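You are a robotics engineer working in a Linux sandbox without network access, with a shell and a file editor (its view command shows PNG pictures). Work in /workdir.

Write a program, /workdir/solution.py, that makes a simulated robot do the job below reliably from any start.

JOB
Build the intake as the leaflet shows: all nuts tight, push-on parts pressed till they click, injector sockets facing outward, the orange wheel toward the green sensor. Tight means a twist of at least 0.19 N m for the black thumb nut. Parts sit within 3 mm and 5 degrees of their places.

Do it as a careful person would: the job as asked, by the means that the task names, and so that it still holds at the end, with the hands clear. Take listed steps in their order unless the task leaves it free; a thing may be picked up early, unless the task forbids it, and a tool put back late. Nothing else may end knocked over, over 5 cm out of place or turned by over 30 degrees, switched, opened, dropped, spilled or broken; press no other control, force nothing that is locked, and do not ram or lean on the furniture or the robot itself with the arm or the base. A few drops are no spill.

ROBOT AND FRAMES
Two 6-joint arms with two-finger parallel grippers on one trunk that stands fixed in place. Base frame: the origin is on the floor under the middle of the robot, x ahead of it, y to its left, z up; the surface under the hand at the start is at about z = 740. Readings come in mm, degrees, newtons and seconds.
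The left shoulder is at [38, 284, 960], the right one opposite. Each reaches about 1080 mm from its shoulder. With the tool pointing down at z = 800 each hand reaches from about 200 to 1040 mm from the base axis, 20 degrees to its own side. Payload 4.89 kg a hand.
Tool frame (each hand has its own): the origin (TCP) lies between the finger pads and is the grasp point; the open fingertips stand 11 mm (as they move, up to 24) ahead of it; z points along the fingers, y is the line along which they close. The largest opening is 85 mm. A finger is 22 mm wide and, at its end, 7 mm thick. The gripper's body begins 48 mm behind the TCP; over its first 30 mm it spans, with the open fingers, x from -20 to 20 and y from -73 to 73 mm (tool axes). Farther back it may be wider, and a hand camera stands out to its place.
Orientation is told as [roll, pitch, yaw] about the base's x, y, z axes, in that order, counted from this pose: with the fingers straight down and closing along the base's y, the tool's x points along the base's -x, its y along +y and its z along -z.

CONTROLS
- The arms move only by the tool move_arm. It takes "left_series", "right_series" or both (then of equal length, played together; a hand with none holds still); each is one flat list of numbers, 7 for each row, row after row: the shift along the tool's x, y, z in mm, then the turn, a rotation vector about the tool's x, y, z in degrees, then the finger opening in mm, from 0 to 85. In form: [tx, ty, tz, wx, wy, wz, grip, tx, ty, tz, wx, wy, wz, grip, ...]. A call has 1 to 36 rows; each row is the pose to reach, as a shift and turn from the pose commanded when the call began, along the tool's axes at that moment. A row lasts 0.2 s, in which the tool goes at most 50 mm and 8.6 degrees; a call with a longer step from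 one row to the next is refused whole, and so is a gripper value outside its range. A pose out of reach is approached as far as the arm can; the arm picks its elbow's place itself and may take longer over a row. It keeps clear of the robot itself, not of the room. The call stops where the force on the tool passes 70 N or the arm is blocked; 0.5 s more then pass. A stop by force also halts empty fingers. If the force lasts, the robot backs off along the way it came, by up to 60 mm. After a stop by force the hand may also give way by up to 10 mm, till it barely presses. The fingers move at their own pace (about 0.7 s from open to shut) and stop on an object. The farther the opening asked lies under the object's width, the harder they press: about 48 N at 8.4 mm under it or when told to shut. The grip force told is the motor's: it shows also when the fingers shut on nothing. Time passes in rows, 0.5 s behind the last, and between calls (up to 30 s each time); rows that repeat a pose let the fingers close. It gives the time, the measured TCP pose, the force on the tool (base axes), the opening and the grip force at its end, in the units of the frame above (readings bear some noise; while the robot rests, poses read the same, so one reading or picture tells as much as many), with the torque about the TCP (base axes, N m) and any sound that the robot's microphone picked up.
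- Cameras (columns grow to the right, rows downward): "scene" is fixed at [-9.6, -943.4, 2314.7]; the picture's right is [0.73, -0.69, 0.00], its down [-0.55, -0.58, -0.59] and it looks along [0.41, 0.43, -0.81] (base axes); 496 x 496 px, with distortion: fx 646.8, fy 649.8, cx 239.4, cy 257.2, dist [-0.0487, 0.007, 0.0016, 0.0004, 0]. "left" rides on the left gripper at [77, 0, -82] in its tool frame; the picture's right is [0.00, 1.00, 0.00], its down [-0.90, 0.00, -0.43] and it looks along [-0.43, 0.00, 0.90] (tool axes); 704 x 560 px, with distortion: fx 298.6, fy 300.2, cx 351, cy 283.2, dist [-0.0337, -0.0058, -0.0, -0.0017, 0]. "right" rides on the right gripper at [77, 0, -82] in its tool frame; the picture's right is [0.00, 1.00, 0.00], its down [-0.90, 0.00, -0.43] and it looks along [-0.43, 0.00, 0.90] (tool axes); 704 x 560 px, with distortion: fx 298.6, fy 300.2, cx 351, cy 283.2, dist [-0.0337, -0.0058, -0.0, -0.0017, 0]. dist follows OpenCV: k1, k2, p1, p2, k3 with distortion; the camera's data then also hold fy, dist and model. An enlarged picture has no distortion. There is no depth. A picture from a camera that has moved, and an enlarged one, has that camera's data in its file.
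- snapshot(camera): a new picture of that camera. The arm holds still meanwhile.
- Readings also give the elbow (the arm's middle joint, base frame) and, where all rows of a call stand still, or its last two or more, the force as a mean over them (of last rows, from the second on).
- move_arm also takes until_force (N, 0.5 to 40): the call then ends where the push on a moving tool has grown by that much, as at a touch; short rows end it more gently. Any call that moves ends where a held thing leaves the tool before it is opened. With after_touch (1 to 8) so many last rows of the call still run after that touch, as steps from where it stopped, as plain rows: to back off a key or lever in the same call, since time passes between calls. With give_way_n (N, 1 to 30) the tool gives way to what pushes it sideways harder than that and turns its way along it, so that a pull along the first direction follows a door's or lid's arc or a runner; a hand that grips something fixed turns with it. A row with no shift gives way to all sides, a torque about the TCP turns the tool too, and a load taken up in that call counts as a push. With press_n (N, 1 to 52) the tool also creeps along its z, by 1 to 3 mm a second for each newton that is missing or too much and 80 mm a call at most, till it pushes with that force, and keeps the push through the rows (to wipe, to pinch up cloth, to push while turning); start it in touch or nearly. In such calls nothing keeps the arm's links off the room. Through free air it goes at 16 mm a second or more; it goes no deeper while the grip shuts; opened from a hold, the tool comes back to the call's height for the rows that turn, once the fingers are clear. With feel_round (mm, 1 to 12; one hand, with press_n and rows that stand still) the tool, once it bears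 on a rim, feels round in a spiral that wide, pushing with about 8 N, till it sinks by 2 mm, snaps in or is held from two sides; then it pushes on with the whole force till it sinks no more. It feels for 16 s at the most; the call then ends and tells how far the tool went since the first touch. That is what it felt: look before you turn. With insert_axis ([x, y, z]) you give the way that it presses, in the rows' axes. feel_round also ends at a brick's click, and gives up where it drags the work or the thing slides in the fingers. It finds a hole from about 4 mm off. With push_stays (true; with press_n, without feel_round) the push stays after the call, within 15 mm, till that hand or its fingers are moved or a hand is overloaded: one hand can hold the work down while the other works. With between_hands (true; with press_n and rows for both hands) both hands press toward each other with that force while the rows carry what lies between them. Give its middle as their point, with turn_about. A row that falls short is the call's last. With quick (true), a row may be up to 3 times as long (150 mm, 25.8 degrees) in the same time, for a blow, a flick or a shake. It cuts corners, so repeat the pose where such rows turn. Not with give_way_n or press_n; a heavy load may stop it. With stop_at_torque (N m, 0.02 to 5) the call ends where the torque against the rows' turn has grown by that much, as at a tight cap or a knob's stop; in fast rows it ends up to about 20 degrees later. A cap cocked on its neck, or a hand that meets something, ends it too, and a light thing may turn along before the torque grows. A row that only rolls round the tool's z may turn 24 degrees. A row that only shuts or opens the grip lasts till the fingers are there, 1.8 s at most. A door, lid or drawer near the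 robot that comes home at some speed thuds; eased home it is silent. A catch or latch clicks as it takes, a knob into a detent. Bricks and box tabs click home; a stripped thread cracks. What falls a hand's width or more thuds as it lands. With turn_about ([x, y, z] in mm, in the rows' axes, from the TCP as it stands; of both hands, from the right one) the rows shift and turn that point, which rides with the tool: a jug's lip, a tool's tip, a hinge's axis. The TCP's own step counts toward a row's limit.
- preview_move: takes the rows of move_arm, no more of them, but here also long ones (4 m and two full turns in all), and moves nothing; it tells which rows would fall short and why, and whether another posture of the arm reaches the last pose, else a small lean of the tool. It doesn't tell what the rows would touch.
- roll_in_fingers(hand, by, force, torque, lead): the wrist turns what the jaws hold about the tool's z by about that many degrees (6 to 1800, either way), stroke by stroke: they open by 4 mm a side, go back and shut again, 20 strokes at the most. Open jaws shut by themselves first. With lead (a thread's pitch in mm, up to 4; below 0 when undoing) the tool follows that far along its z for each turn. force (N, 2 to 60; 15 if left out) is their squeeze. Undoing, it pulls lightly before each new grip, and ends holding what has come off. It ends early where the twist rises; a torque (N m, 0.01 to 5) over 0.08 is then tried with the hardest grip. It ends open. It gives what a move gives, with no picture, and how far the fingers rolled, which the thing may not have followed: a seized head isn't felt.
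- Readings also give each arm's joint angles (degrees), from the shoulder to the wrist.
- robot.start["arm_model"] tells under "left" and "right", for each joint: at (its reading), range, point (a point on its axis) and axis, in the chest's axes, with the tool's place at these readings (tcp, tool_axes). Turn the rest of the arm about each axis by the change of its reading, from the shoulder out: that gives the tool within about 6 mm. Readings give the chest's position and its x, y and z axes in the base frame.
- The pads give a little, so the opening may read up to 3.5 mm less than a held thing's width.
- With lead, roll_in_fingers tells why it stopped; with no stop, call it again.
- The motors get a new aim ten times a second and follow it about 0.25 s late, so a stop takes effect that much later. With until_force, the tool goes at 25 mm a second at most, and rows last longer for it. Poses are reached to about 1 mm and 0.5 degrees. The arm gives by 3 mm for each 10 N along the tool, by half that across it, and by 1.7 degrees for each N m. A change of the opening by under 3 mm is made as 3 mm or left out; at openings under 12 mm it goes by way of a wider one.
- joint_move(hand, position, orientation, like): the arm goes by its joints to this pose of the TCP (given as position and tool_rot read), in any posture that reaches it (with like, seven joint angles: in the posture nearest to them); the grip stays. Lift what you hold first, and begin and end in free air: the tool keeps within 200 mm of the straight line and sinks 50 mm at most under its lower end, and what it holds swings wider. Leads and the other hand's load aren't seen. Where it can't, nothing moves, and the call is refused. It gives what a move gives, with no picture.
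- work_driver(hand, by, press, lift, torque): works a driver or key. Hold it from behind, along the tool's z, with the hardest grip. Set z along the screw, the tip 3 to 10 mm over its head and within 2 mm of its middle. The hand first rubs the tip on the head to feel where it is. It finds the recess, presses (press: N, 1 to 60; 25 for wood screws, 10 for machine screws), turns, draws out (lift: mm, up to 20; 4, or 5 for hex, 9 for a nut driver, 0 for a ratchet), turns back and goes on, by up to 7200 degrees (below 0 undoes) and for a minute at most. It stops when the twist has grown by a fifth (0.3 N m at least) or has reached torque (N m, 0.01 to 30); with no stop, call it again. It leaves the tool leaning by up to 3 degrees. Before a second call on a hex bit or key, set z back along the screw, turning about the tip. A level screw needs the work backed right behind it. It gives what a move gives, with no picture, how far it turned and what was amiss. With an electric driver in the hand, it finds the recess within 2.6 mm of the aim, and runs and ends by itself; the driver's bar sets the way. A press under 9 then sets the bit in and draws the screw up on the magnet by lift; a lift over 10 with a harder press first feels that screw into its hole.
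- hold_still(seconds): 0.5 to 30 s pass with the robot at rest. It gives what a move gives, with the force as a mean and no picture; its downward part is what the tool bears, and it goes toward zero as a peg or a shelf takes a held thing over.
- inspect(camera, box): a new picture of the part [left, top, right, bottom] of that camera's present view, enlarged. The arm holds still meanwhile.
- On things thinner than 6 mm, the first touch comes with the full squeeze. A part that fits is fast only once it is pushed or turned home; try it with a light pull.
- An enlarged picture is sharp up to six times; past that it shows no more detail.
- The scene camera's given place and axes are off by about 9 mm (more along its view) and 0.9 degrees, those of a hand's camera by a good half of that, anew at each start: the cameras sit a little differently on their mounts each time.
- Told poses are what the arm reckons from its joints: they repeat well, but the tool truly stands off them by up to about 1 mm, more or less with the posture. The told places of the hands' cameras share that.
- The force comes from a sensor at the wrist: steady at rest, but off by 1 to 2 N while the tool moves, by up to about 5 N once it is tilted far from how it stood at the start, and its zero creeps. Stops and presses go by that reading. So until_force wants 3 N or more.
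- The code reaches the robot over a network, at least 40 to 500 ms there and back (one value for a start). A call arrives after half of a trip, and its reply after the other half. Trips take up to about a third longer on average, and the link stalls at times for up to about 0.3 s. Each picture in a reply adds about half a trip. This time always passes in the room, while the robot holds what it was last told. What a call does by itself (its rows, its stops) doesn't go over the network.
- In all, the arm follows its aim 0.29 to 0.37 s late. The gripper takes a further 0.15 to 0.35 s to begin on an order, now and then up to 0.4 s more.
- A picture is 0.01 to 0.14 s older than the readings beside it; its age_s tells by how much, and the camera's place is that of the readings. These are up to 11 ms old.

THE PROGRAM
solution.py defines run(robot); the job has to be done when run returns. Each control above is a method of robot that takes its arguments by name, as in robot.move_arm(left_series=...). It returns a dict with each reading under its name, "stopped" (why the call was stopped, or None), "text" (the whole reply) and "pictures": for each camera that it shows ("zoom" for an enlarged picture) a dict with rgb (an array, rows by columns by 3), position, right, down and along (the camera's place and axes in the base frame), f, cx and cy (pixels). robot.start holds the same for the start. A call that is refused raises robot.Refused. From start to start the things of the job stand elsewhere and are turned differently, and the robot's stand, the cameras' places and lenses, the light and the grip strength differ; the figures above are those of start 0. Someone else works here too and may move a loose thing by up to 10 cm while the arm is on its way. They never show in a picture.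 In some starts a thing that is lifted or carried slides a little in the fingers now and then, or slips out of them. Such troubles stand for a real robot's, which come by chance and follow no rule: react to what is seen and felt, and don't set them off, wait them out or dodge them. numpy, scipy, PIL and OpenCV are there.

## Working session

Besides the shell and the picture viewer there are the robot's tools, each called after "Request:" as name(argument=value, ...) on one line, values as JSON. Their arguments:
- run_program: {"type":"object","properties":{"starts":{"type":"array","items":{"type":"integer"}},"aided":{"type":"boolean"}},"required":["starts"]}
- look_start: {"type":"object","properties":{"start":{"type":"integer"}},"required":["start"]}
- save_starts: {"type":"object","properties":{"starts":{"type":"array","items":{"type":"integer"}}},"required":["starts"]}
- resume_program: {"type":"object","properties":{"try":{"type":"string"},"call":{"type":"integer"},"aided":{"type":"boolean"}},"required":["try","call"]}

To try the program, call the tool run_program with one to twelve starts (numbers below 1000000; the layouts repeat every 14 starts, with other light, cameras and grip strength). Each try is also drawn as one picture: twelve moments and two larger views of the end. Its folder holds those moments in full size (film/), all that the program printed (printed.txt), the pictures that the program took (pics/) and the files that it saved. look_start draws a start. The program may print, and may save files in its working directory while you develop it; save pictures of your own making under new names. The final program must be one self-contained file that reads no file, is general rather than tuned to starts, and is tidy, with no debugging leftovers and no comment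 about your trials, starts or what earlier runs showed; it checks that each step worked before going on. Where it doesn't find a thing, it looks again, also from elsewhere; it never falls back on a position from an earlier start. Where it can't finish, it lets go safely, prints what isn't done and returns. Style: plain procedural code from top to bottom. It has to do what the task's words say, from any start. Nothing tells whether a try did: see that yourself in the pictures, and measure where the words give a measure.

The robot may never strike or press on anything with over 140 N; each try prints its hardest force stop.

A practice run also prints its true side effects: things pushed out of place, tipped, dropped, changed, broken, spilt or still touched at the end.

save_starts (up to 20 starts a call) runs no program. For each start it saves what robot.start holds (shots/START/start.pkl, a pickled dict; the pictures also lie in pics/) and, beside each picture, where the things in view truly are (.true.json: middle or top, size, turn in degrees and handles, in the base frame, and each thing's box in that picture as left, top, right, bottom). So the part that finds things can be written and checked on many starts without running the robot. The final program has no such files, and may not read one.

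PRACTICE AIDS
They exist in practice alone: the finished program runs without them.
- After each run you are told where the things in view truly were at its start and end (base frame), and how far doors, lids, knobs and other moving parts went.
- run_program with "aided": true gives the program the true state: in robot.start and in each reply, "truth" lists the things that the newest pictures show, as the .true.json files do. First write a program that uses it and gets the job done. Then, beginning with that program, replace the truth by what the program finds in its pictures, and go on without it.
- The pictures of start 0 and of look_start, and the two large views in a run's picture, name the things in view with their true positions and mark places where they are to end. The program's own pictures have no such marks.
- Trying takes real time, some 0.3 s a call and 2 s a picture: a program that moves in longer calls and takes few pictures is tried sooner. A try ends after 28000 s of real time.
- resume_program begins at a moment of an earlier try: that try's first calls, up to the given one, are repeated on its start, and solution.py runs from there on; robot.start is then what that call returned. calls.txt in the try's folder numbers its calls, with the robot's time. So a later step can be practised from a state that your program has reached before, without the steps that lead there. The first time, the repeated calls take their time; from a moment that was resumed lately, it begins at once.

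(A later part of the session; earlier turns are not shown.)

Request:
run_program(starts=[1,2,3,4,5,6,7])

```text
start 1: the program ran to its end; ended at 102 s after 64 calls; force stops 0; side effects: none; picture: runs/008_start1/film.png
truly, at the start (base frame, mm): red fuel rail middle [807.0, 74.0, 754.0], turned 7.0 degrees; carbon plenum cover middle [579.0, -253.0, 769.0], turned -93.0 degrees; short silver trumpet middle [639.0, -639.0, 758.0], turned -1.0 degrees; long blue trumpet middle [904.0, -343.0, 767.0], turned 126.0 degrees; long blue trumpet middle [1025.0, -577.0, 767.0], turned -97.0 degrees; short silver trumpet middle [770.0, -412.0, 758.0], turned -144.0 degrees; fuel injector middle [832.0, 239.0, 748.0], turned -79.0 degrees; fuel injector middle [893.0, -106.0, 748.0], turned 108.0 degrees; fuel injector middle [665.0, -65.0, 750.0], turned -164.0 degrees; fuel injector middle [1007.0, 222.0, 748.0], turned 37.0 degrees; black thumb nut middle [770.0, 263.0, 747.0], turned -112.0 degrees; black thumb nut middle [686.0, 362.0, 747.0], turned -89.0 degrees; black thumb nut middle [628.0, 168.0, 747.0], turned 79.0 degrees; black thumb nut middle [611.0, 80.0, 747.0], turned 31.0 degrees; grey pressure sensor middle [858.0, -567.0, 750.0], turned 47.0 degrees; green temperature sensor middle [534.0, -601.0, 749.0], turned 146.0 degrees
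truly, at the end (base frame, mm): red fuel rail middle [807.0, 74.0, 754.0], turned 7.0 degrees; carbon plenum cover middle [579.0, -253.0, 769.0], turned -93.0 degrees; short silver trumpet middle [639.0, -639.0, 758.0], turned -1.0 degrees; long blue trumpet middle [904.0, -343.0, 767.0], turned 126.0 degrees; long blue trumpet middle [1025.0, -577.0, 767.0], turned -97.0 degrees; short silver trumpet middle [770.0, -412.0, 758.0], turned -144.0 degrees; fuel injector middle [832.0, 239.0, 748.0], turned -79.0 degrees; fuel injector middle [893.0, -106.0, 748.0], turned 108.0 degrees; fuel injector middle [665.0, -65.0, 750.0], turned -164.0 degrees; fuel injector middle [1007.0, 222.0, 748.0], turned 37.0 degrees; black thumb nut middle [770.0, 263.0, 747.0], turned -112.0 degrees; black thumb nut middle [686.0, 362.0, 747.0], turned -89.0 degrees; black thumb nut middle [628.0, 168.0, 747.0], turned 79.0 degrees; black thumb nut middle [611.0, 80.0, 747.0], turned 31.0 degrees; grey pressure sensor middle [858.0, -567.0, 750.0], turned 47.0 degrees; green temperature sensor middle [534.0, -601.0, 749.0], turned 146.0 degrees
40.0 [620.2 399.7 900.2] [0.2, -0.2, -100.0] F [-0.2, 0.0, -0.2] M [0.01, 0.0, -0.01] w 85.2 0.2 {}
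43.4 [620.2 399.7 900.2] [0.2, -0.2, -100.0] F [-0.3, 0.0, -0.4] M [-0.01, -0.02, -0.01] w 19.6 0.1 {}
45.4 [620.2 399.7 900.2] [0.2, -0.2, -100.0] F [-0.1, 0.0, -0.2] M [0.0, 0.02, -0.01] w 19.6 0.1 {}
47.1 [620.2 399.7 900.2] [0.2, -0.2, -100.0] F [-0.3, 0.0, 0.0] M [-0.01, -0.02, -0.01] w 19.6 0.1 {}
48.8 [620.2 399.7 900.2] [0.2, -0.2, -100.0] F [-0.2, -0.2, -0.3] M [0.04, 0.0, 0.0] w 19.6 0.1 {}
92.5 [ 620.2 -400.5  900.2] [-0.1, 0.0, 100.0] F [-0.1, -0.1, 0.1] M [0.04, -0.01, -0.01] w 85.2 0.0 {}
96.1 [ 620.2 -400.4  900.2] [-0.1, 0.0, 100.0] F [-0.2, 0.3, 0.0] M [-0.02, -0.04, -0.02] w 20.0 0.1 {}
98.1 [ 620.2 -400.5  900.2] [-0.1, 0.0, 100.0] F [-0.1, 0.0, 0.3] M [0.01, -0.02, -0.02] w 20.0 0.0 {}
99.8 [ 620.2 -400.5  900.2] [-0.1, 0.0, 100.0] F [-0.1, 0.0, 0.0] M [0.02, 0.0, -0.01] w 20.0 0.2 {}
101.5 [ 620.2 -400.4  900.2] [-0.1, 0.0, 100.0] F [-0.3, 0.1, 0.1] M [0.01, -0.04, -0.02] w 20.0 0.1 {}

start 2: the program ran to its end; ended at 94 s after 64 calls; force stops 0; side effects: none; picture: runs/008_start2/film.png
truly, at the start (base frame, mm): red fuel rail middle [830.0, 109.0, 754.0], turned -177.0 degrees; carbon plenum cover middle [717.0, -137.0, 769.0], turned -98.0 degrees; short silver trumpet middle [950.0, -711.0, 758.0], turned -126.0 degrees; long blue trumpet middle [890.0, -381.0, 767.0], turned 132.0 degrees; long blue trumpet middle [762.0, -397.0, 767.0], turned -117.0 degrees; short silver trumpet middle [923.0, -605.0, 758.0], turned 108.0 degrees; fuel injector middle [653.0, 142.0, 748.0], turned -95.0 degrees; fuel injector middle [936.0, 250.0, 748.0], turned -84.0 degrees; fuel injector middle [798.0, 339.0, 748.0], turned 22.0 degrees; fuel injector middle [1010.0, -23.0, 748.0], turned 70.0 degrees; black thumb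 nut middle [830.0, 262.0, 747.0], turned -84.0 degrees; black thumb nut middle [677.0, 216.0, 747.0], turned 42.0 degrees; black thumb nut middle [614.0, -101.0, 747.0], turned 147.0 degrees; black thumb nut middle [731.0, 207.0, 747.0], turned -161.0 degrees; grey pressure sensor middle [893.0, -484.0, 750.0], turned 30.0 degrees; green temperature sensor middle [852.0, -549.0, 749.0], turned 35.0 degrees
truly, at the end (base frame, mm): red fuel rail middle [830.0, 109.0, 754.0], turned -177.0 degrees; carbon plenum cover middle [717.0, -137.0, 769.0], turned -98.0 degrees; short silver trumpet middle [950.0, -711.0, 758.0], turned -126.0 degrees; long blue trumpet middle [890.0, -381.0, 767.0], turned 132.0 degrees; long blue trumpet middle [762.0, -397.0, 767.0], turned -117.0 degrees; short silver trumpet middle [923.0, -605.0, 758.0], turned 108.0 degrees; fuel injector middle [653.0, 142.0, 748.0], turned -95.0 degrees; fuel injector middle [936.0, 250.0, 748.0], turned -84.0 degrees; fuel injector middle [798.0, 339.0, 748.0], turned 22.0 degrees; fuel injector middle [1010.0, -23.0, 748.0], turned 70.0 degrees; black thumb nut middle [830.0, 262.0, 747.0], turned -84.0 degrees; black thumb nut middle [677.0, 216.0, 747.0], turned 42.0 degrees; black thumb nut middle [614.0, -101.0, 747.0], turned 147.0 degrees; black thumb nut middle [731.0, 207.0, 747.0], turned -161.0 degrees; grey pressure sensor middle [893.0, -484.0, 750.0], turned 30.0 degrees; green temperature sensor middle [852.0, -549.0, 749.0], turned 35.0 degrees
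36.7 [620.9 399.7 900.2] [0.2, 0.0, -99.8] F [0.4, -0.1, 0.1] M [0.03, 0.04, 0.0] w 85.3 0.0 {}
40.1 [620.9 399.7 900.2] [0.2, 0.0, -99.9] F [1.0, 0.3, 0.0] M [-0.03, 0.14, 0.0] w 20.0 0.0 {}
41.9 [620.9 399.7 900.2] [0.2, 0.0, -99.9] F [0.8, 0.3, 0.2] M [-0.03, 0.11, 0.0] w 20.0 0.1 {}
43.5 [620.9 399.7 900.2] [0.2, 0.0, -99.9] F [0.8, 0.2, 0.1] M [-0.02, 0.11, 0.0] w 20.0 0.1 {}
45.1 [620.9 399.7 900.2] [0.2, 0.0, -99.9] F [1.1, 0.1, 0.0] M [-0.01, 0.15, 0.01] w 20.0 0.1 {}
85.3 [ 619.8 -400.2  900.1] [0.0, 0.1, 100.2] F [0.3, 0.8, -0.4] M [-0.1, 0.03, 0.02] w 85.3 0.0 {}
88.6 [ 619.8 -400.2  900.1] [0.0, 0.1, 100.2] F [0.3, 0.5, -0.3] M [-0.04, 0.03, 0.02] w 20.0 0.1 {}
90.4 [ 619.8 -400.2  900.2] [0.0, 0.1, 100.2] F [0.3, 0.7, -0.2] M [-0.08, 0.03, 0.03] w 20.0 0.1 {}
92.1 [ 619.8 -400.2  900.1] [0.0, 0.1, 100.2] F [0.4, 0.8, 0.2] M [-0.1, 0.04, 0.02] w 20.0 0.0 {}
93.7 [ 619.8 -400.2  900.1] [0.0, 0.1, 100.2] F [0.0, 0.8, 0.1] M [-0.09, 0.0, 0.02] w 20.0 0.0 {}

start 3: the program ran to its end; ended at 96 s after 64 calls; force stops 0; side effects: none; picture: runs/008_start3/film.png
truly, at the start (base frame, mm): red fuel rail middle [724.0, 132.0, 754.0], turned 165.0 degrees; carbon plenum cover middle [549.0, -146.0, 769.0], turned -84.0 degrees; short silver trumpet middle [754.0, -648.0, 758.0], turned -88.0 degrees; long blue trumpet middle [840.0, -415.0, 767.0], turned 134.0 degrees; long blue trumpet middle [559.0, -555.0, 767.0], turned 72.0 degrees; short silver trumpet middle [599.0, -374.0, 758.0], turned -88.0 degrees; fuel injector middle [949.0, 273.0, 748.0], turned -52.0 degrees; fuel injector middle [545.0, 339.0, 748.0], turned -159.0 degrees; fuel injector middle [783.0, 365.0, 748.0], turned 90.0 degrees; fuel injector middle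 [795.0, 295.0, 748.0], turned 101.0 degrees; black thumb nut middle [509.0, 83.0, 747.0], turned -38.0 degrees; black thumb nut middle [720.0, 311.0, 747.0], turned -149.0 degrees; black thumb nut middle [530.0, 216.0, 747.0], turned -175.0 degrees; black thumb nut middle [491.0, 286.0, 747.0], turned 134.0 degrees; grey pressure sensor middle [491.0, -432.0, 750.0], turned -132.0 degrees; green temperature sensor middle [676.0, -500.0, 749.0], turned -153.0 degrees
truly, at the end (base frame, mm): red fuel rail middle [724.0, 132.0, 754.0], turned 165.0 degrees; carbon plenum cover middle [549.0, -146.0, 769.0], turned -84.0 degrees; long blue trumpet middle [840.0, -415.0, 767.0], turned 134.0 degrees; long blue trumpet middle [559.0, -555.0, 767.0], turned 72.0 degrees; short silver trumpet middle [599.0, -374.0, 758.0], turned -88.0 degrees; fuel injector middle [949.0, 273.0, 748.0], turned -52.0 degrees; fuel injector middle [545.0, 339.0, 748.0], turned -159.0 degrees; fuel injector middle [783.0, 365.0, 748.0], turned 90.0 degrees; fuel injector middle [795.0, 295.0, 748.0], turned 101.0 degrees; black thumb nut middle [509.0, 83.0, 747.0], turned -38.0 degrees; black thumb nut middle [720.0, 311.0, 747.0], turned -149.0 degrees; black thumb nut middle [530.0, 216.0, 747.0], turned -175.0 degrees; black thumb nut middle [491.0, 286.0, 747.0], turned 134.0 degrees; grey pressure sensor middle [491.0, -432.0, 750.0], turned -132.0 degrees; green temperature sensor middle [676.0, -500.0, 749.0], turned -153.0 degrees; white restrictor middle [798.0, -329.0, 764.0], turned -176.0 degrees
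38.0 [619.6 399.8 900.1] [-0.1, 0.0, -99.8] F [0.7, 0.0, 0.6] M [0.01, 0.09, 0.0] w 85.3 0.1 {}
41.4 [619.6 399.8 900.1] [-0.1, 0.0, -99.8] F [0.6, -0.2, 0.6] M [0.04, 0.08, 0.01] w 20.0 0.0 {}
43.3 [619.6 399.8 900.1] [-0.1, 0.0, -99.8] F [0.7, -0.3, 0.5] M [0.05, 0.08, 0.01] w 20.0 0.1 {}
45.0 [619.6 399.8 900.1] [-0.1, 0.0, -99.8] F [0.9, -0.1, 0.6] M [0.02, 0.12, 0.01] w 20.0 0.0 {}
46.6 [619.7 399.8 900.1] [-0.1, 0.0, -99.8] F [0.7, -0.3, 0.7] M [0.04, 0.09, 0.01] w 20.0 0.1 {}
87.6 [ 620.2 -400.   900.2] [0.2, -0.2, 100.1] F [0.8, 0.7, -0.5] M [-0.08, 0.11, -0.01] w 85.3 0.0 {}
91.0 [ 620.2 -400.   900.2] [0.2, -0.2, 100.1] F [0.6, 0.8, -0.2] M [-0.1, 0.08, 0.0] w 20.0 0.2 {}
93.0 [ 620.2 -400.   900.2] [0.2, -0.2, 100.1] F [0.7, 0.6, 0.0] M [-0.07, 0.1, -0.01] w 20.0 0.1 {}
94.6 [ 620.2 -400.   900.2] [0.2, -0.2, 100.1] F [0.6, 0.6, -0.5] M [-0.08, 0.09, -0.01] w 20.0 0.1 {}
96.3 [ 620.2 -400.   900.2] [0.2, -0.2, 100.1] F [0.5, 0.3, -0.2] M [-0.02, 0.07, 0.0] w 20.0 0.0 {}

start 4: the program ran to its end; ended at 88 s after 64 calls; force stops 0; side effects: none; picture: runs/008_start4/film.png
truly, at the start (base frame, mm): red fuel rail middle [665.0, 239.0, 754.0], turned 180.0 degrees; carbon plenum cover middle [546.0, -20.0, 769.0], turned -90.0 degrees; short silver trumpet middle [850.0, -310.0, 758.0], turned 95.0 degrees; long blue trumpet middle [844.0, -95.0, 767.0], turned -133.0 degrees; long blue trumpet middle [815.0, -430.0, 767.0], turned -79.0 degrees; short silver trumpet middle [588.0, -426.0, 758.0], turned 172.0 degrees; fuel injector middle [464.0, 291.0, 748.0], turned -66.0 degrees; fuel injector middle [564.0, 490.0, 748.0], turned 125.0 degrees; fuel injector middle [842.0, 459.0, 748.0], turned -105.0 degrees; fuel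 injector middle [902.0, 274.0, 748.0], turned -133.0 degrees; black thumb nut middle [512.0, 227.0, 747.0], turned -7.0 degrees; black thumb nut middle [687.0, 182.0, 747.0], turned 176.0 degrees; black thumb nut middle [550.0, 318.0, 747.0], turned -110.0 degrees; black thumb nut middle [718.0, 427.0, 747.0], turned 19.0 degrees; grey pressure sensor middle [609.0, -270.0, 750.0], turned 26.0 degrees; green temperature sensor middle [611.0, -319.0, 749.0], turned -155.0 degrees
truly, at the end (base frame, mm): red fuel rail middle [665.0, 239.0, 754.0], turned 180.0 degrees; carbon plenum cover middle [546.0, -20.0, 769.0], turned -90.0 degrees; short silver trumpet middle [850.0, -310.0, 758.0], turned 95.0 degrees; long blue trumpet middle [844.0, -95.0, 767.0], turned -133.0 degrees; long blue trumpet middle [815.0, -430.0, 767.0], turned -79.0 degrees; short silver trumpet middle [588.0, -426.0, 758.0], turned 172.0 degrees; fuel injector middle [464.0, 291.0, 748.0], turned -66.0 degrees; fuel injector middle [564.0, 490.0, 748.0], turned 125.0 degrees; fuel injector middle [842.0, 459.0, 748.0], turned -105.0 degrees; fuel injector middle [902.0, 274.0, 748.0], turned -133.0 degrees; black thumb nut middle [512.0, 227.0, 747.0], turned -7.0 degrees; black thumb nut middle [687.0, 182.0, 747.0], turned 176.0 degrees; black thumb nut middle [550.0, 318.0, 747.0], turned -110.0 degrees; black thumb nut middle [718.0, 427.0, 747.0], turned 19.0 degrees; grey pressure sensor middle [609.0, -270.0, 750.0], turned 26.0 degrees; green temperature sensor middle [611.0, -319.0, 749.0], turned -155.0 degrees
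34.7 [620.1 400.1 899.8] [0.1, 0.0, -99.8] F [0.0, 0.4, -0.1] M [-0.07, -0.01, -0.01] w 85.1 0.1 {}
37.8 [620.1 400.1 899.8] [0.1, 0.0, -99.8] F [0.0, 0.3, -0.1] M [-0.04, 0.01, -0.01] w 20.0 0.0 {}
39.5 [620.1 400.1 899.8] [0.1, 0.0, -99.8] F [0.0, 0.4, -0.1] M [-0.05, 0.01, -0.01] w 20.0 0.0 {}
41.0 [620.1 400.1 899.8] [0.1, 0.0, -99.8] F [0.1, 0.4, -0.2] M [-0.07, 0.02, 0.0] w 20.0 0.1 {}
42.6 [620.1 400.1 899.8] [0.1, 0.0, -99.8] F [0.3, 0.3, 0.0] M [-0.06, 0.04, 0.0] w 20.0 0.0 {}
79.9 [ 619.8 -400.   900.3] [0.0, 0.0, 100.0] F [0.2, -0.2, 0.0] M [0.07, 0.0, 0.02] w 85.1 0.0 {}
83.0 [ 619.8 -400.   900.3] [0.0, 0.0, 100.0] F [0.2, -0.3, 0.0] M [0.06, 0.0, 0.03] w 20.3 0.0 {}
84.7 [ 619.8 -400.   900.3] [0.0, 0.0, 100.0] F [0.2, -0.1, -0.1] M [0.05, 0.01, 0.02] w 20.3 0.0 {}
86.2 [ 619.8 -400.   900.3] [0.0, 0.0, 100.0] F [0.0, -0.2, 0.0] M [0.07, -0.02, 0.02] w 20.3 0.1 {}
87.8 [ 619.8 -400.   900.3] [0.0, 0.0, 100.0] F [0.2, -0.3, -0.1] M [0.07, 0.02, 0.02] w 20.3 0.0 {}

start 5: the program ran to its end; ended at 92 s after 64 calls; force stops 0; side effects: none; picture: runs/008_start5/film.png
truly, at the start (base frame, mm): red fuel rail middle [665.0, 389.0, 754.0], turned 180.0 degrees; carbon plenum cover middle [532.0, 142.0, 769.0], turned -92.0 degrees; short silver trumpet middle [859.0, -109.0, 758.0], turned -91.0 degrees; long blue trumpet middle [875.0, 67.0, 767.0], turned -77.0 degrees; long blue trumpet middle [590.0, -375.0, 767.0], turned -86.0 degrees; short silver trumpet middle [712.0, -269.0, 758.0], turned -71.0 degrees; fuel injector middle [569.0, 467.0, 748.0], turned 60.0 degrees; fuel injector middle [834.0, 179.0, 748.0], turned -35.0 degrees; fuel injector middle [819.0, 336.0, 748.0], turned 13.0 degrees; fuel injector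 middle [579.0, 563.0, 748.0], turned 149.0 degrees; black thumb nut middle [854.0, 258.0, 747.0], turned 141.0 degrees; black thumb nut middle [616.0, 251.0, 747.0], turned 113.0 degrees; black thumb nut middle [624.0, 141.0, 747.0], turned 143.0 degrees; black thumb nut middle [846.0, 563.0, 747.0], turned -167.0 degrees; grey pressure sensor middle [605.0, -275.0, 750.0], turned -44.0 degrees; green temperature sensor middle [540.0, -144.0, 749.0], turned 61.0 degrees
truly, at the end (base frame, mm): red fuel rail middle [665.0, 389.0, 754.0], turned 180.0 degrees; carbon plenum cover middle [532.0, 142.0, 769.0], turned -92.0 degrees; short silver trumpet middle [859.0, -109.0, 758.0], turned -91.0 degrees; long blue trumpet middle [875.0, 67.0, 767.0], turned -77.0 degrees; long blue trumpet middle [590.0, -375.0, 767.0], turned -86.0 degrees; short silver trumpet middle [712.0, -269.0, 758.0], turned -71.0 degrees; fuel injector middle [569.0, 467.0, 748.0], turned 60.0 degrees; fuel injector middle [834.0, 179.0, 748.0], turned -35.0 degrees; fuel injector middle [819.0, 336.0, 748.0], turned 13.0 degrees; fuel injector middle [579.0, 563.0, 748.0], turned 149.0 degrees; black thumb nut middle [854.0, 258.0, 747.0], turned 141.0 degrees; black thumb nut middle [616.0, 251.0, 747.0], turned 113.0 degrees; black thumb nut middle [624.0, 141.0, 747.0], turned 143.0 degrees; black thumb nut middle [846.0, 563.0, 747.0], turned -167.0 degrees; grey pressure sensor middle [605.0, -275.0, 750.0], turned -44.0 degrees; green temperature sensor middle [540.0, -144.0, 749.0], turned 61.0 degrees
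36.3 [619.8 400.2 900.1] [0.1, 0.0, -100.0] F [0.5, -0.4, -0.1] M [0.07, 0.07, 0.0] w 85.3 0.0 {}
39.8 [619.8 400.2 900.1] [0.1, 0.0, -100.0] F [0.7, -0.2, -0.1] M [0.04, 0.09, 0.0] w 19.5 0.1 {}
41.4 [619.8 400.2 900.1] [0.1, 0.0, -100.0] F [0.5, -0.2, -0.1] M [0.04, 0.06, 0.0] w 19.5 0.1 {}
43.0 [619.8 400.2 900.1] [0.1, 0.0, -100.0] F [0.7, -0.3, -0.3] M [0.05, 0.09, 0.0] w 19.5 0.0 {}
44.5 [619.8 400.2 900.1] [0.1, 0.0, -100.0] F [0.6, -0.2, -0.2] M [0.04, 0.07, 0.0] w 19.5 0.0 {}
83.3 [ 620.5 -400.1  900.7] [-0.1, 0.1, 99.9] F [0.1, 0.2, 0.4] M [-0.02, 0.03, -0.02] w 85.3 0.0 {}
86.9 [ 620.5 -400.1  900.7] [-0.1, 0.1, 99.9] F [-0.4, -0.1, 0.5] M [0.03, -0.04, -0.02] w 20.0 0.0 {}
88.5 [ 620.5 -400.1  900.7] [-0.1, 0.1, 99.9] F [0.3, 0.0, 0.2] M [0.01, 0.06, -0.02] w 20.0 0.2 {}
90.1 [ 620.5 -400.1  900.7] [-0.1, 0.1, 99.9] F [-0.2, 0.1, 0.2] M [-0.01, -0.01, -0.02] w 20.0 0.0 {}
91.6 [ 620.5 -400.1  900.7] [-0.1, 0.1, 99.9] F [-0.4, 0.1, -0.1] M [-0.01, -0.03, -0.02] w 20.0 0.0 {}

start 6: the program ran to its end; ended at 90 s after 64 calls; force stops 0; side effects: none; picture: runs/008_start6/film.png
truly, at the start (base frame, mm): red fuel rail middle [799.0, 106.0, 754.0], turned 176.0 degrees; carbon plenum cover middle [678.0, -137.0, 769.0], turned -86.0 degrees; short silver trumpet middle [952.0, -291.0, 758.0], turned 26.0 degrees; long blue trumpet middle [953.0, -507.0, 767.0], turned 28.0 degrees; long blue trumpet middle [729.0, -378.0, 767.0], turned -138.0 degrees; short silver trumpet middle [821.0, -395.0, 758.0], turned 97.0 degrees; fuel injector middle [618.0, 329.0, 748.0], turned 46.0 degrees; fuel injector middle [891.0, 328.0, 748.0], turned 124.0 degrees; fuel injector middle [790.0, 259.0, 748.0], turned -103.0 degrees;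 fuel injector middle [828.0, 31.0, 750.0], turned 18.0 degrees; black thumb nut middle [643.0, 186.0, 747.0], turned -84.0 degrees; black thumb nut middle [631.0, 92.0, 747.0], turned -52.0 degrees; black thumb nut middle [1049.0, 125.0, 747.0], turned -153.0 degrees; black thumb nut middle [711.0, 293.0, 747.0], turned 71.0 degrees; grey pressure sensor middle [756.0, -493.0, 750.0], turned -38.0 degrees; green temperature sensor middle [809.0, -486.0, 749.0], turned -134.0 degrees
truly, at the end (base frame, mm): red fuel rail middle [799.0, 106.0, 754.0], turned 176.0 degrees; carbon plenum cover middle [678.0, -137.0, 769.0], turned -86.0 degrees; short silver trumpet middle [952.0, -291.0, 758.0], turned 26.0 degrees; long blue trumpet middle [953.0, -507.0, 767.0], turned 28.0 degrees; long blue trumpet middle [729.0, -378.0, 767.0], turned -138.0 degrees; short silver trumpet middle [821.0, -395.0, 758.0], turned 97.0 degrees; fuel injector middle [618.0, 329.0, 748.0], turned 46.0 degrees; fuel injector middle [891.0, 328.0, 748.0], turned 124.0 degrees; fuel injector middle [790.0, 259.0, 748.0], turned -103.0 degrees; fuel injector middle [828.0, 31.0, 750.0], turned 18.0 degrees; black thumb nut middle [643.0, 186.0, 747.0], turned -84.0 degrees; black thumb nut middle [631.0, 92.0, 747.0], turned -52.0 degrees; black thumb nut middle [1049.0, 125.0, 747.0], turned -153.0 degrees; black thumb nut middle [711.0, 293.0, 747.0], turned 71.0 degrees; grey pressure sensor middle [756.0, -493.0, 750.0], turned -38.0 degrees; green temperature sensor middle [809.0, -486.0, 749.0], turned -134.0 degrees
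35.4 [620.2 400.2 900. ] [-0.1, -0.1, -100.0] F [0.3, -0.6, 0.4] M [0.08, 0.04, -0.01] w 85.1 0.0 {}
38.6 [620.2 400.2 900. ] [-0.1, -0.1, -100.0] F [0.5, -0.3, 0.3] M [0.05, 0.06, 0.0] w 20.3 0.0 {}
40.3 [620.2 400.2 900. ] [-0.1, -0.1, -100.0] F [0.2, -0.3, 0.5] M [0.05, 0.02, -0.01] w 20.3 0.1 {}
41.8 [620.2 400.2 900. ] [-0.1, -0.1, -100.0] F [0.3, -0.4, 0.3] M [0.07, 0.04, -0.01] w 20.3 0.1 {}
43.4 [620.2 400.2 900. ] [-0.1, -0.1, -100.0] F [0.4, -0.5, 0.4] M [0.07, 0.04, 0.0] w 20.3 0.0 {}
81.7 [ 620.5 -400.3  900.3] [-0.1, 0.0, 99.9] F [0.5, 0.9, 0.0] M [-0.12, 0.06, 0.0] w 85.1 0.1 {}
84.9 [ 620.6 -400.3  900.3] [-0.1, 0.0, 99.9] F [0.4, 0.9, 0.3] M [-0.11, 0.05, -0.01] w 19.6 0.0 {}
86.6 [ 620.6 -400.3  900.4] [-0.1, 0.0, 99.9] F [0.5, 0.8, 0.0] M [-0.09, 0.07, -0.02] w 19.6 0.0 {}
88.1 [ 620.6 -400.3  900.4] [-0.1, 0.0, 99.9] F [0.3, 0.9, 0.2] M [-0.11, 0.04, -0.01] w 19.6 0.0 {}
89.7 [ 620.6 -400.3  900.4] [-0.1, 0.0, 99.9] F [0.5, 0.8, 0.1] M [-0.11, 0.06, -0.01] w 19.6 0.0 {}

start 7: the program ran to its end; ended at 97 s after 64 calls; force stops 0; side effects: none; picture: runs/008_start7/film.png
truly, at the start (base frame, mm): red fuel rail middle [691.0, 416.0, 754.0], turned -31.0 degrees; carbon plenum cover middle [603.0, -36.0, 769.0], turned 91.0 degrees; short silver trumpet middle [603.0, -525.0, 758.0], turned -98.0 degrees; long blue trumpet middle [682.0, -485.0, 767.0], turned 63.0 degrees; long blue trumpet middle [795.0, -578.0, 767.0], turned 139.0 degrees; short silver trumpet middle [712.0, -310.0, 758.0], turned -6.0 degrees; fuel injector middle [877.0, 59.0, 748.0], turned 173.0 degrees; fuel injector middle [927.0, 132.0, 748.0], turned 61.0 degrees; fuel injector middle [525.0, 317.0, 748.0], turned 35.0 degrees; fuel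 injector middle [848.0, 132.0, 748.0], turned -96.0 degrees; black thumb nut middle [730.0, 204.0, 747.0], turned 23.0 degrees; black thumb nut middle [646.0, 199.0, 747.0], turned 86.0 degrees; black thumb nut middle [959.0, 193.0, 747.0], turned 175.0 degrees; black thumb nut middle [591.0, 287.0, 747.0], turned 170.0 degrees; grey pressure sensor middle [853.0, -390.0, 750.0], turned 16.0 degrees; green temperature sensor middle [539.0, -296.0, 749.0], turned -76.0 degrees
truly, at the end (base frame, mm): red fuel rail middle [691.0, 416.0, 754.0], turned -31.0 degrees; carbon plenum cover middle [603.0, -36.0, 769.0], turned 91.0 degrees; short silver trumpet middle [603.0, -525.0, 758.0], turned -98.0 degrees; long blue trumpet middle [682.0, -485.0, 767.0], turned 63.0 degrees; long blue trumpet middle [795.0, -578.0, 767.0], turned 139.0 degrees; short silver trumpet middle [712.0, -310.0, 758.0], turned -6.0 degrees; fuel injector middle [877.0, 59.0, 748.0], turned 173.0 degrees; fuel injector middle [927.0, 132.0, 748.0], turned 61.0 degrees; fuel injector middle [525.0, 317.0, 748.0], turned 35.0 degrees; fuel injector middle [848.0, 132.0, 748.0], turned -96.0 degrees; black thumb nut middle [730.0, 204.0, 747.0], turned 23.0 degrees; black thumb nut middle [646.0, 199.0, 747.0], turned 86.0 degrees; black thumb nut middle [959.0, 193.0, 747.0], turned 175.0 degrees; black thumb nut middle [591.0, 287.0, 747.0], turned 170.0 degrees; grey pressure sensor middle [853.0, -390.0, 750.0], turned 16.0 degrees; green temperature sensor middle [539.0, -296.0, 749.0], turned -76.0 degrees
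39.1 [620.1 399.9 900.3] [0.1, 0.0, -99.9] F [0.3, -0.6, 0.4] M [0.1, 0.01, 0.0] w 85.1 0.0 {}
42.5 [620.1 399.9 900.3] [0.1, 0.0, -99.9] F [0.8, -0.6, 0.5] M [0.1, 0.1, 0.01] w 19.8 0.0 {}
44.4 [620.1 399.9 900.3] [0.1, 0.0, -99.9] F [0.5, -0.1, 0.2] M [0.03, 0.04, 0.0] w 19.8 0.1 {}
46.0 [620.1 399.9 900.3] [0.1, 0.0, -99.9] F [0.2, -0.5, 0.4] M [0.09, 0.01, 0.0] w 19.8 0.0 {}
47.7 [620.1 399.9 900.3] [0.1, 0.0, -99.9] F [0.5, -0.7, 0.3] M [0.12, 0.04, 0.0] w 19.8 0.1 {}
88.7 [ 619.9 -399.5  900.4] [0.1, 0.1, 100.1] F [0.7, -0.1, -0.5] M [0.0, 0.1, 0.0] w 85.1 0.0 {}
92.1 [ 619.9 -399.4  900.4] [0.1, 0.1, 100.1] F [0.6, 0.1, -0.3] M [-0.02, 0.07, 0.0] w 20.5 0.1 {}
94.0 [ 619.9 -399.4  900.4] [0.1, 0.1, 100.1] F [0.2, -0.3, 0.0] M [0.03, 0.01, -0.01] w 20.5 0.1 {}
95.7 [ 619.9 -399.4  900.4] [0.1, 0.1, 100.1] F [0.3, -0.1, -0.2] M [0.01, 0.04, 0.0] w 20.5 0.1 {}
97.3 [ 619.9 -399.5  900.4] [0.1, 0.1, 100.1] F [0.4, -0.2, -0.2] M [0.02, 0.05, 0.0] w 20.5 0.1 {}
```

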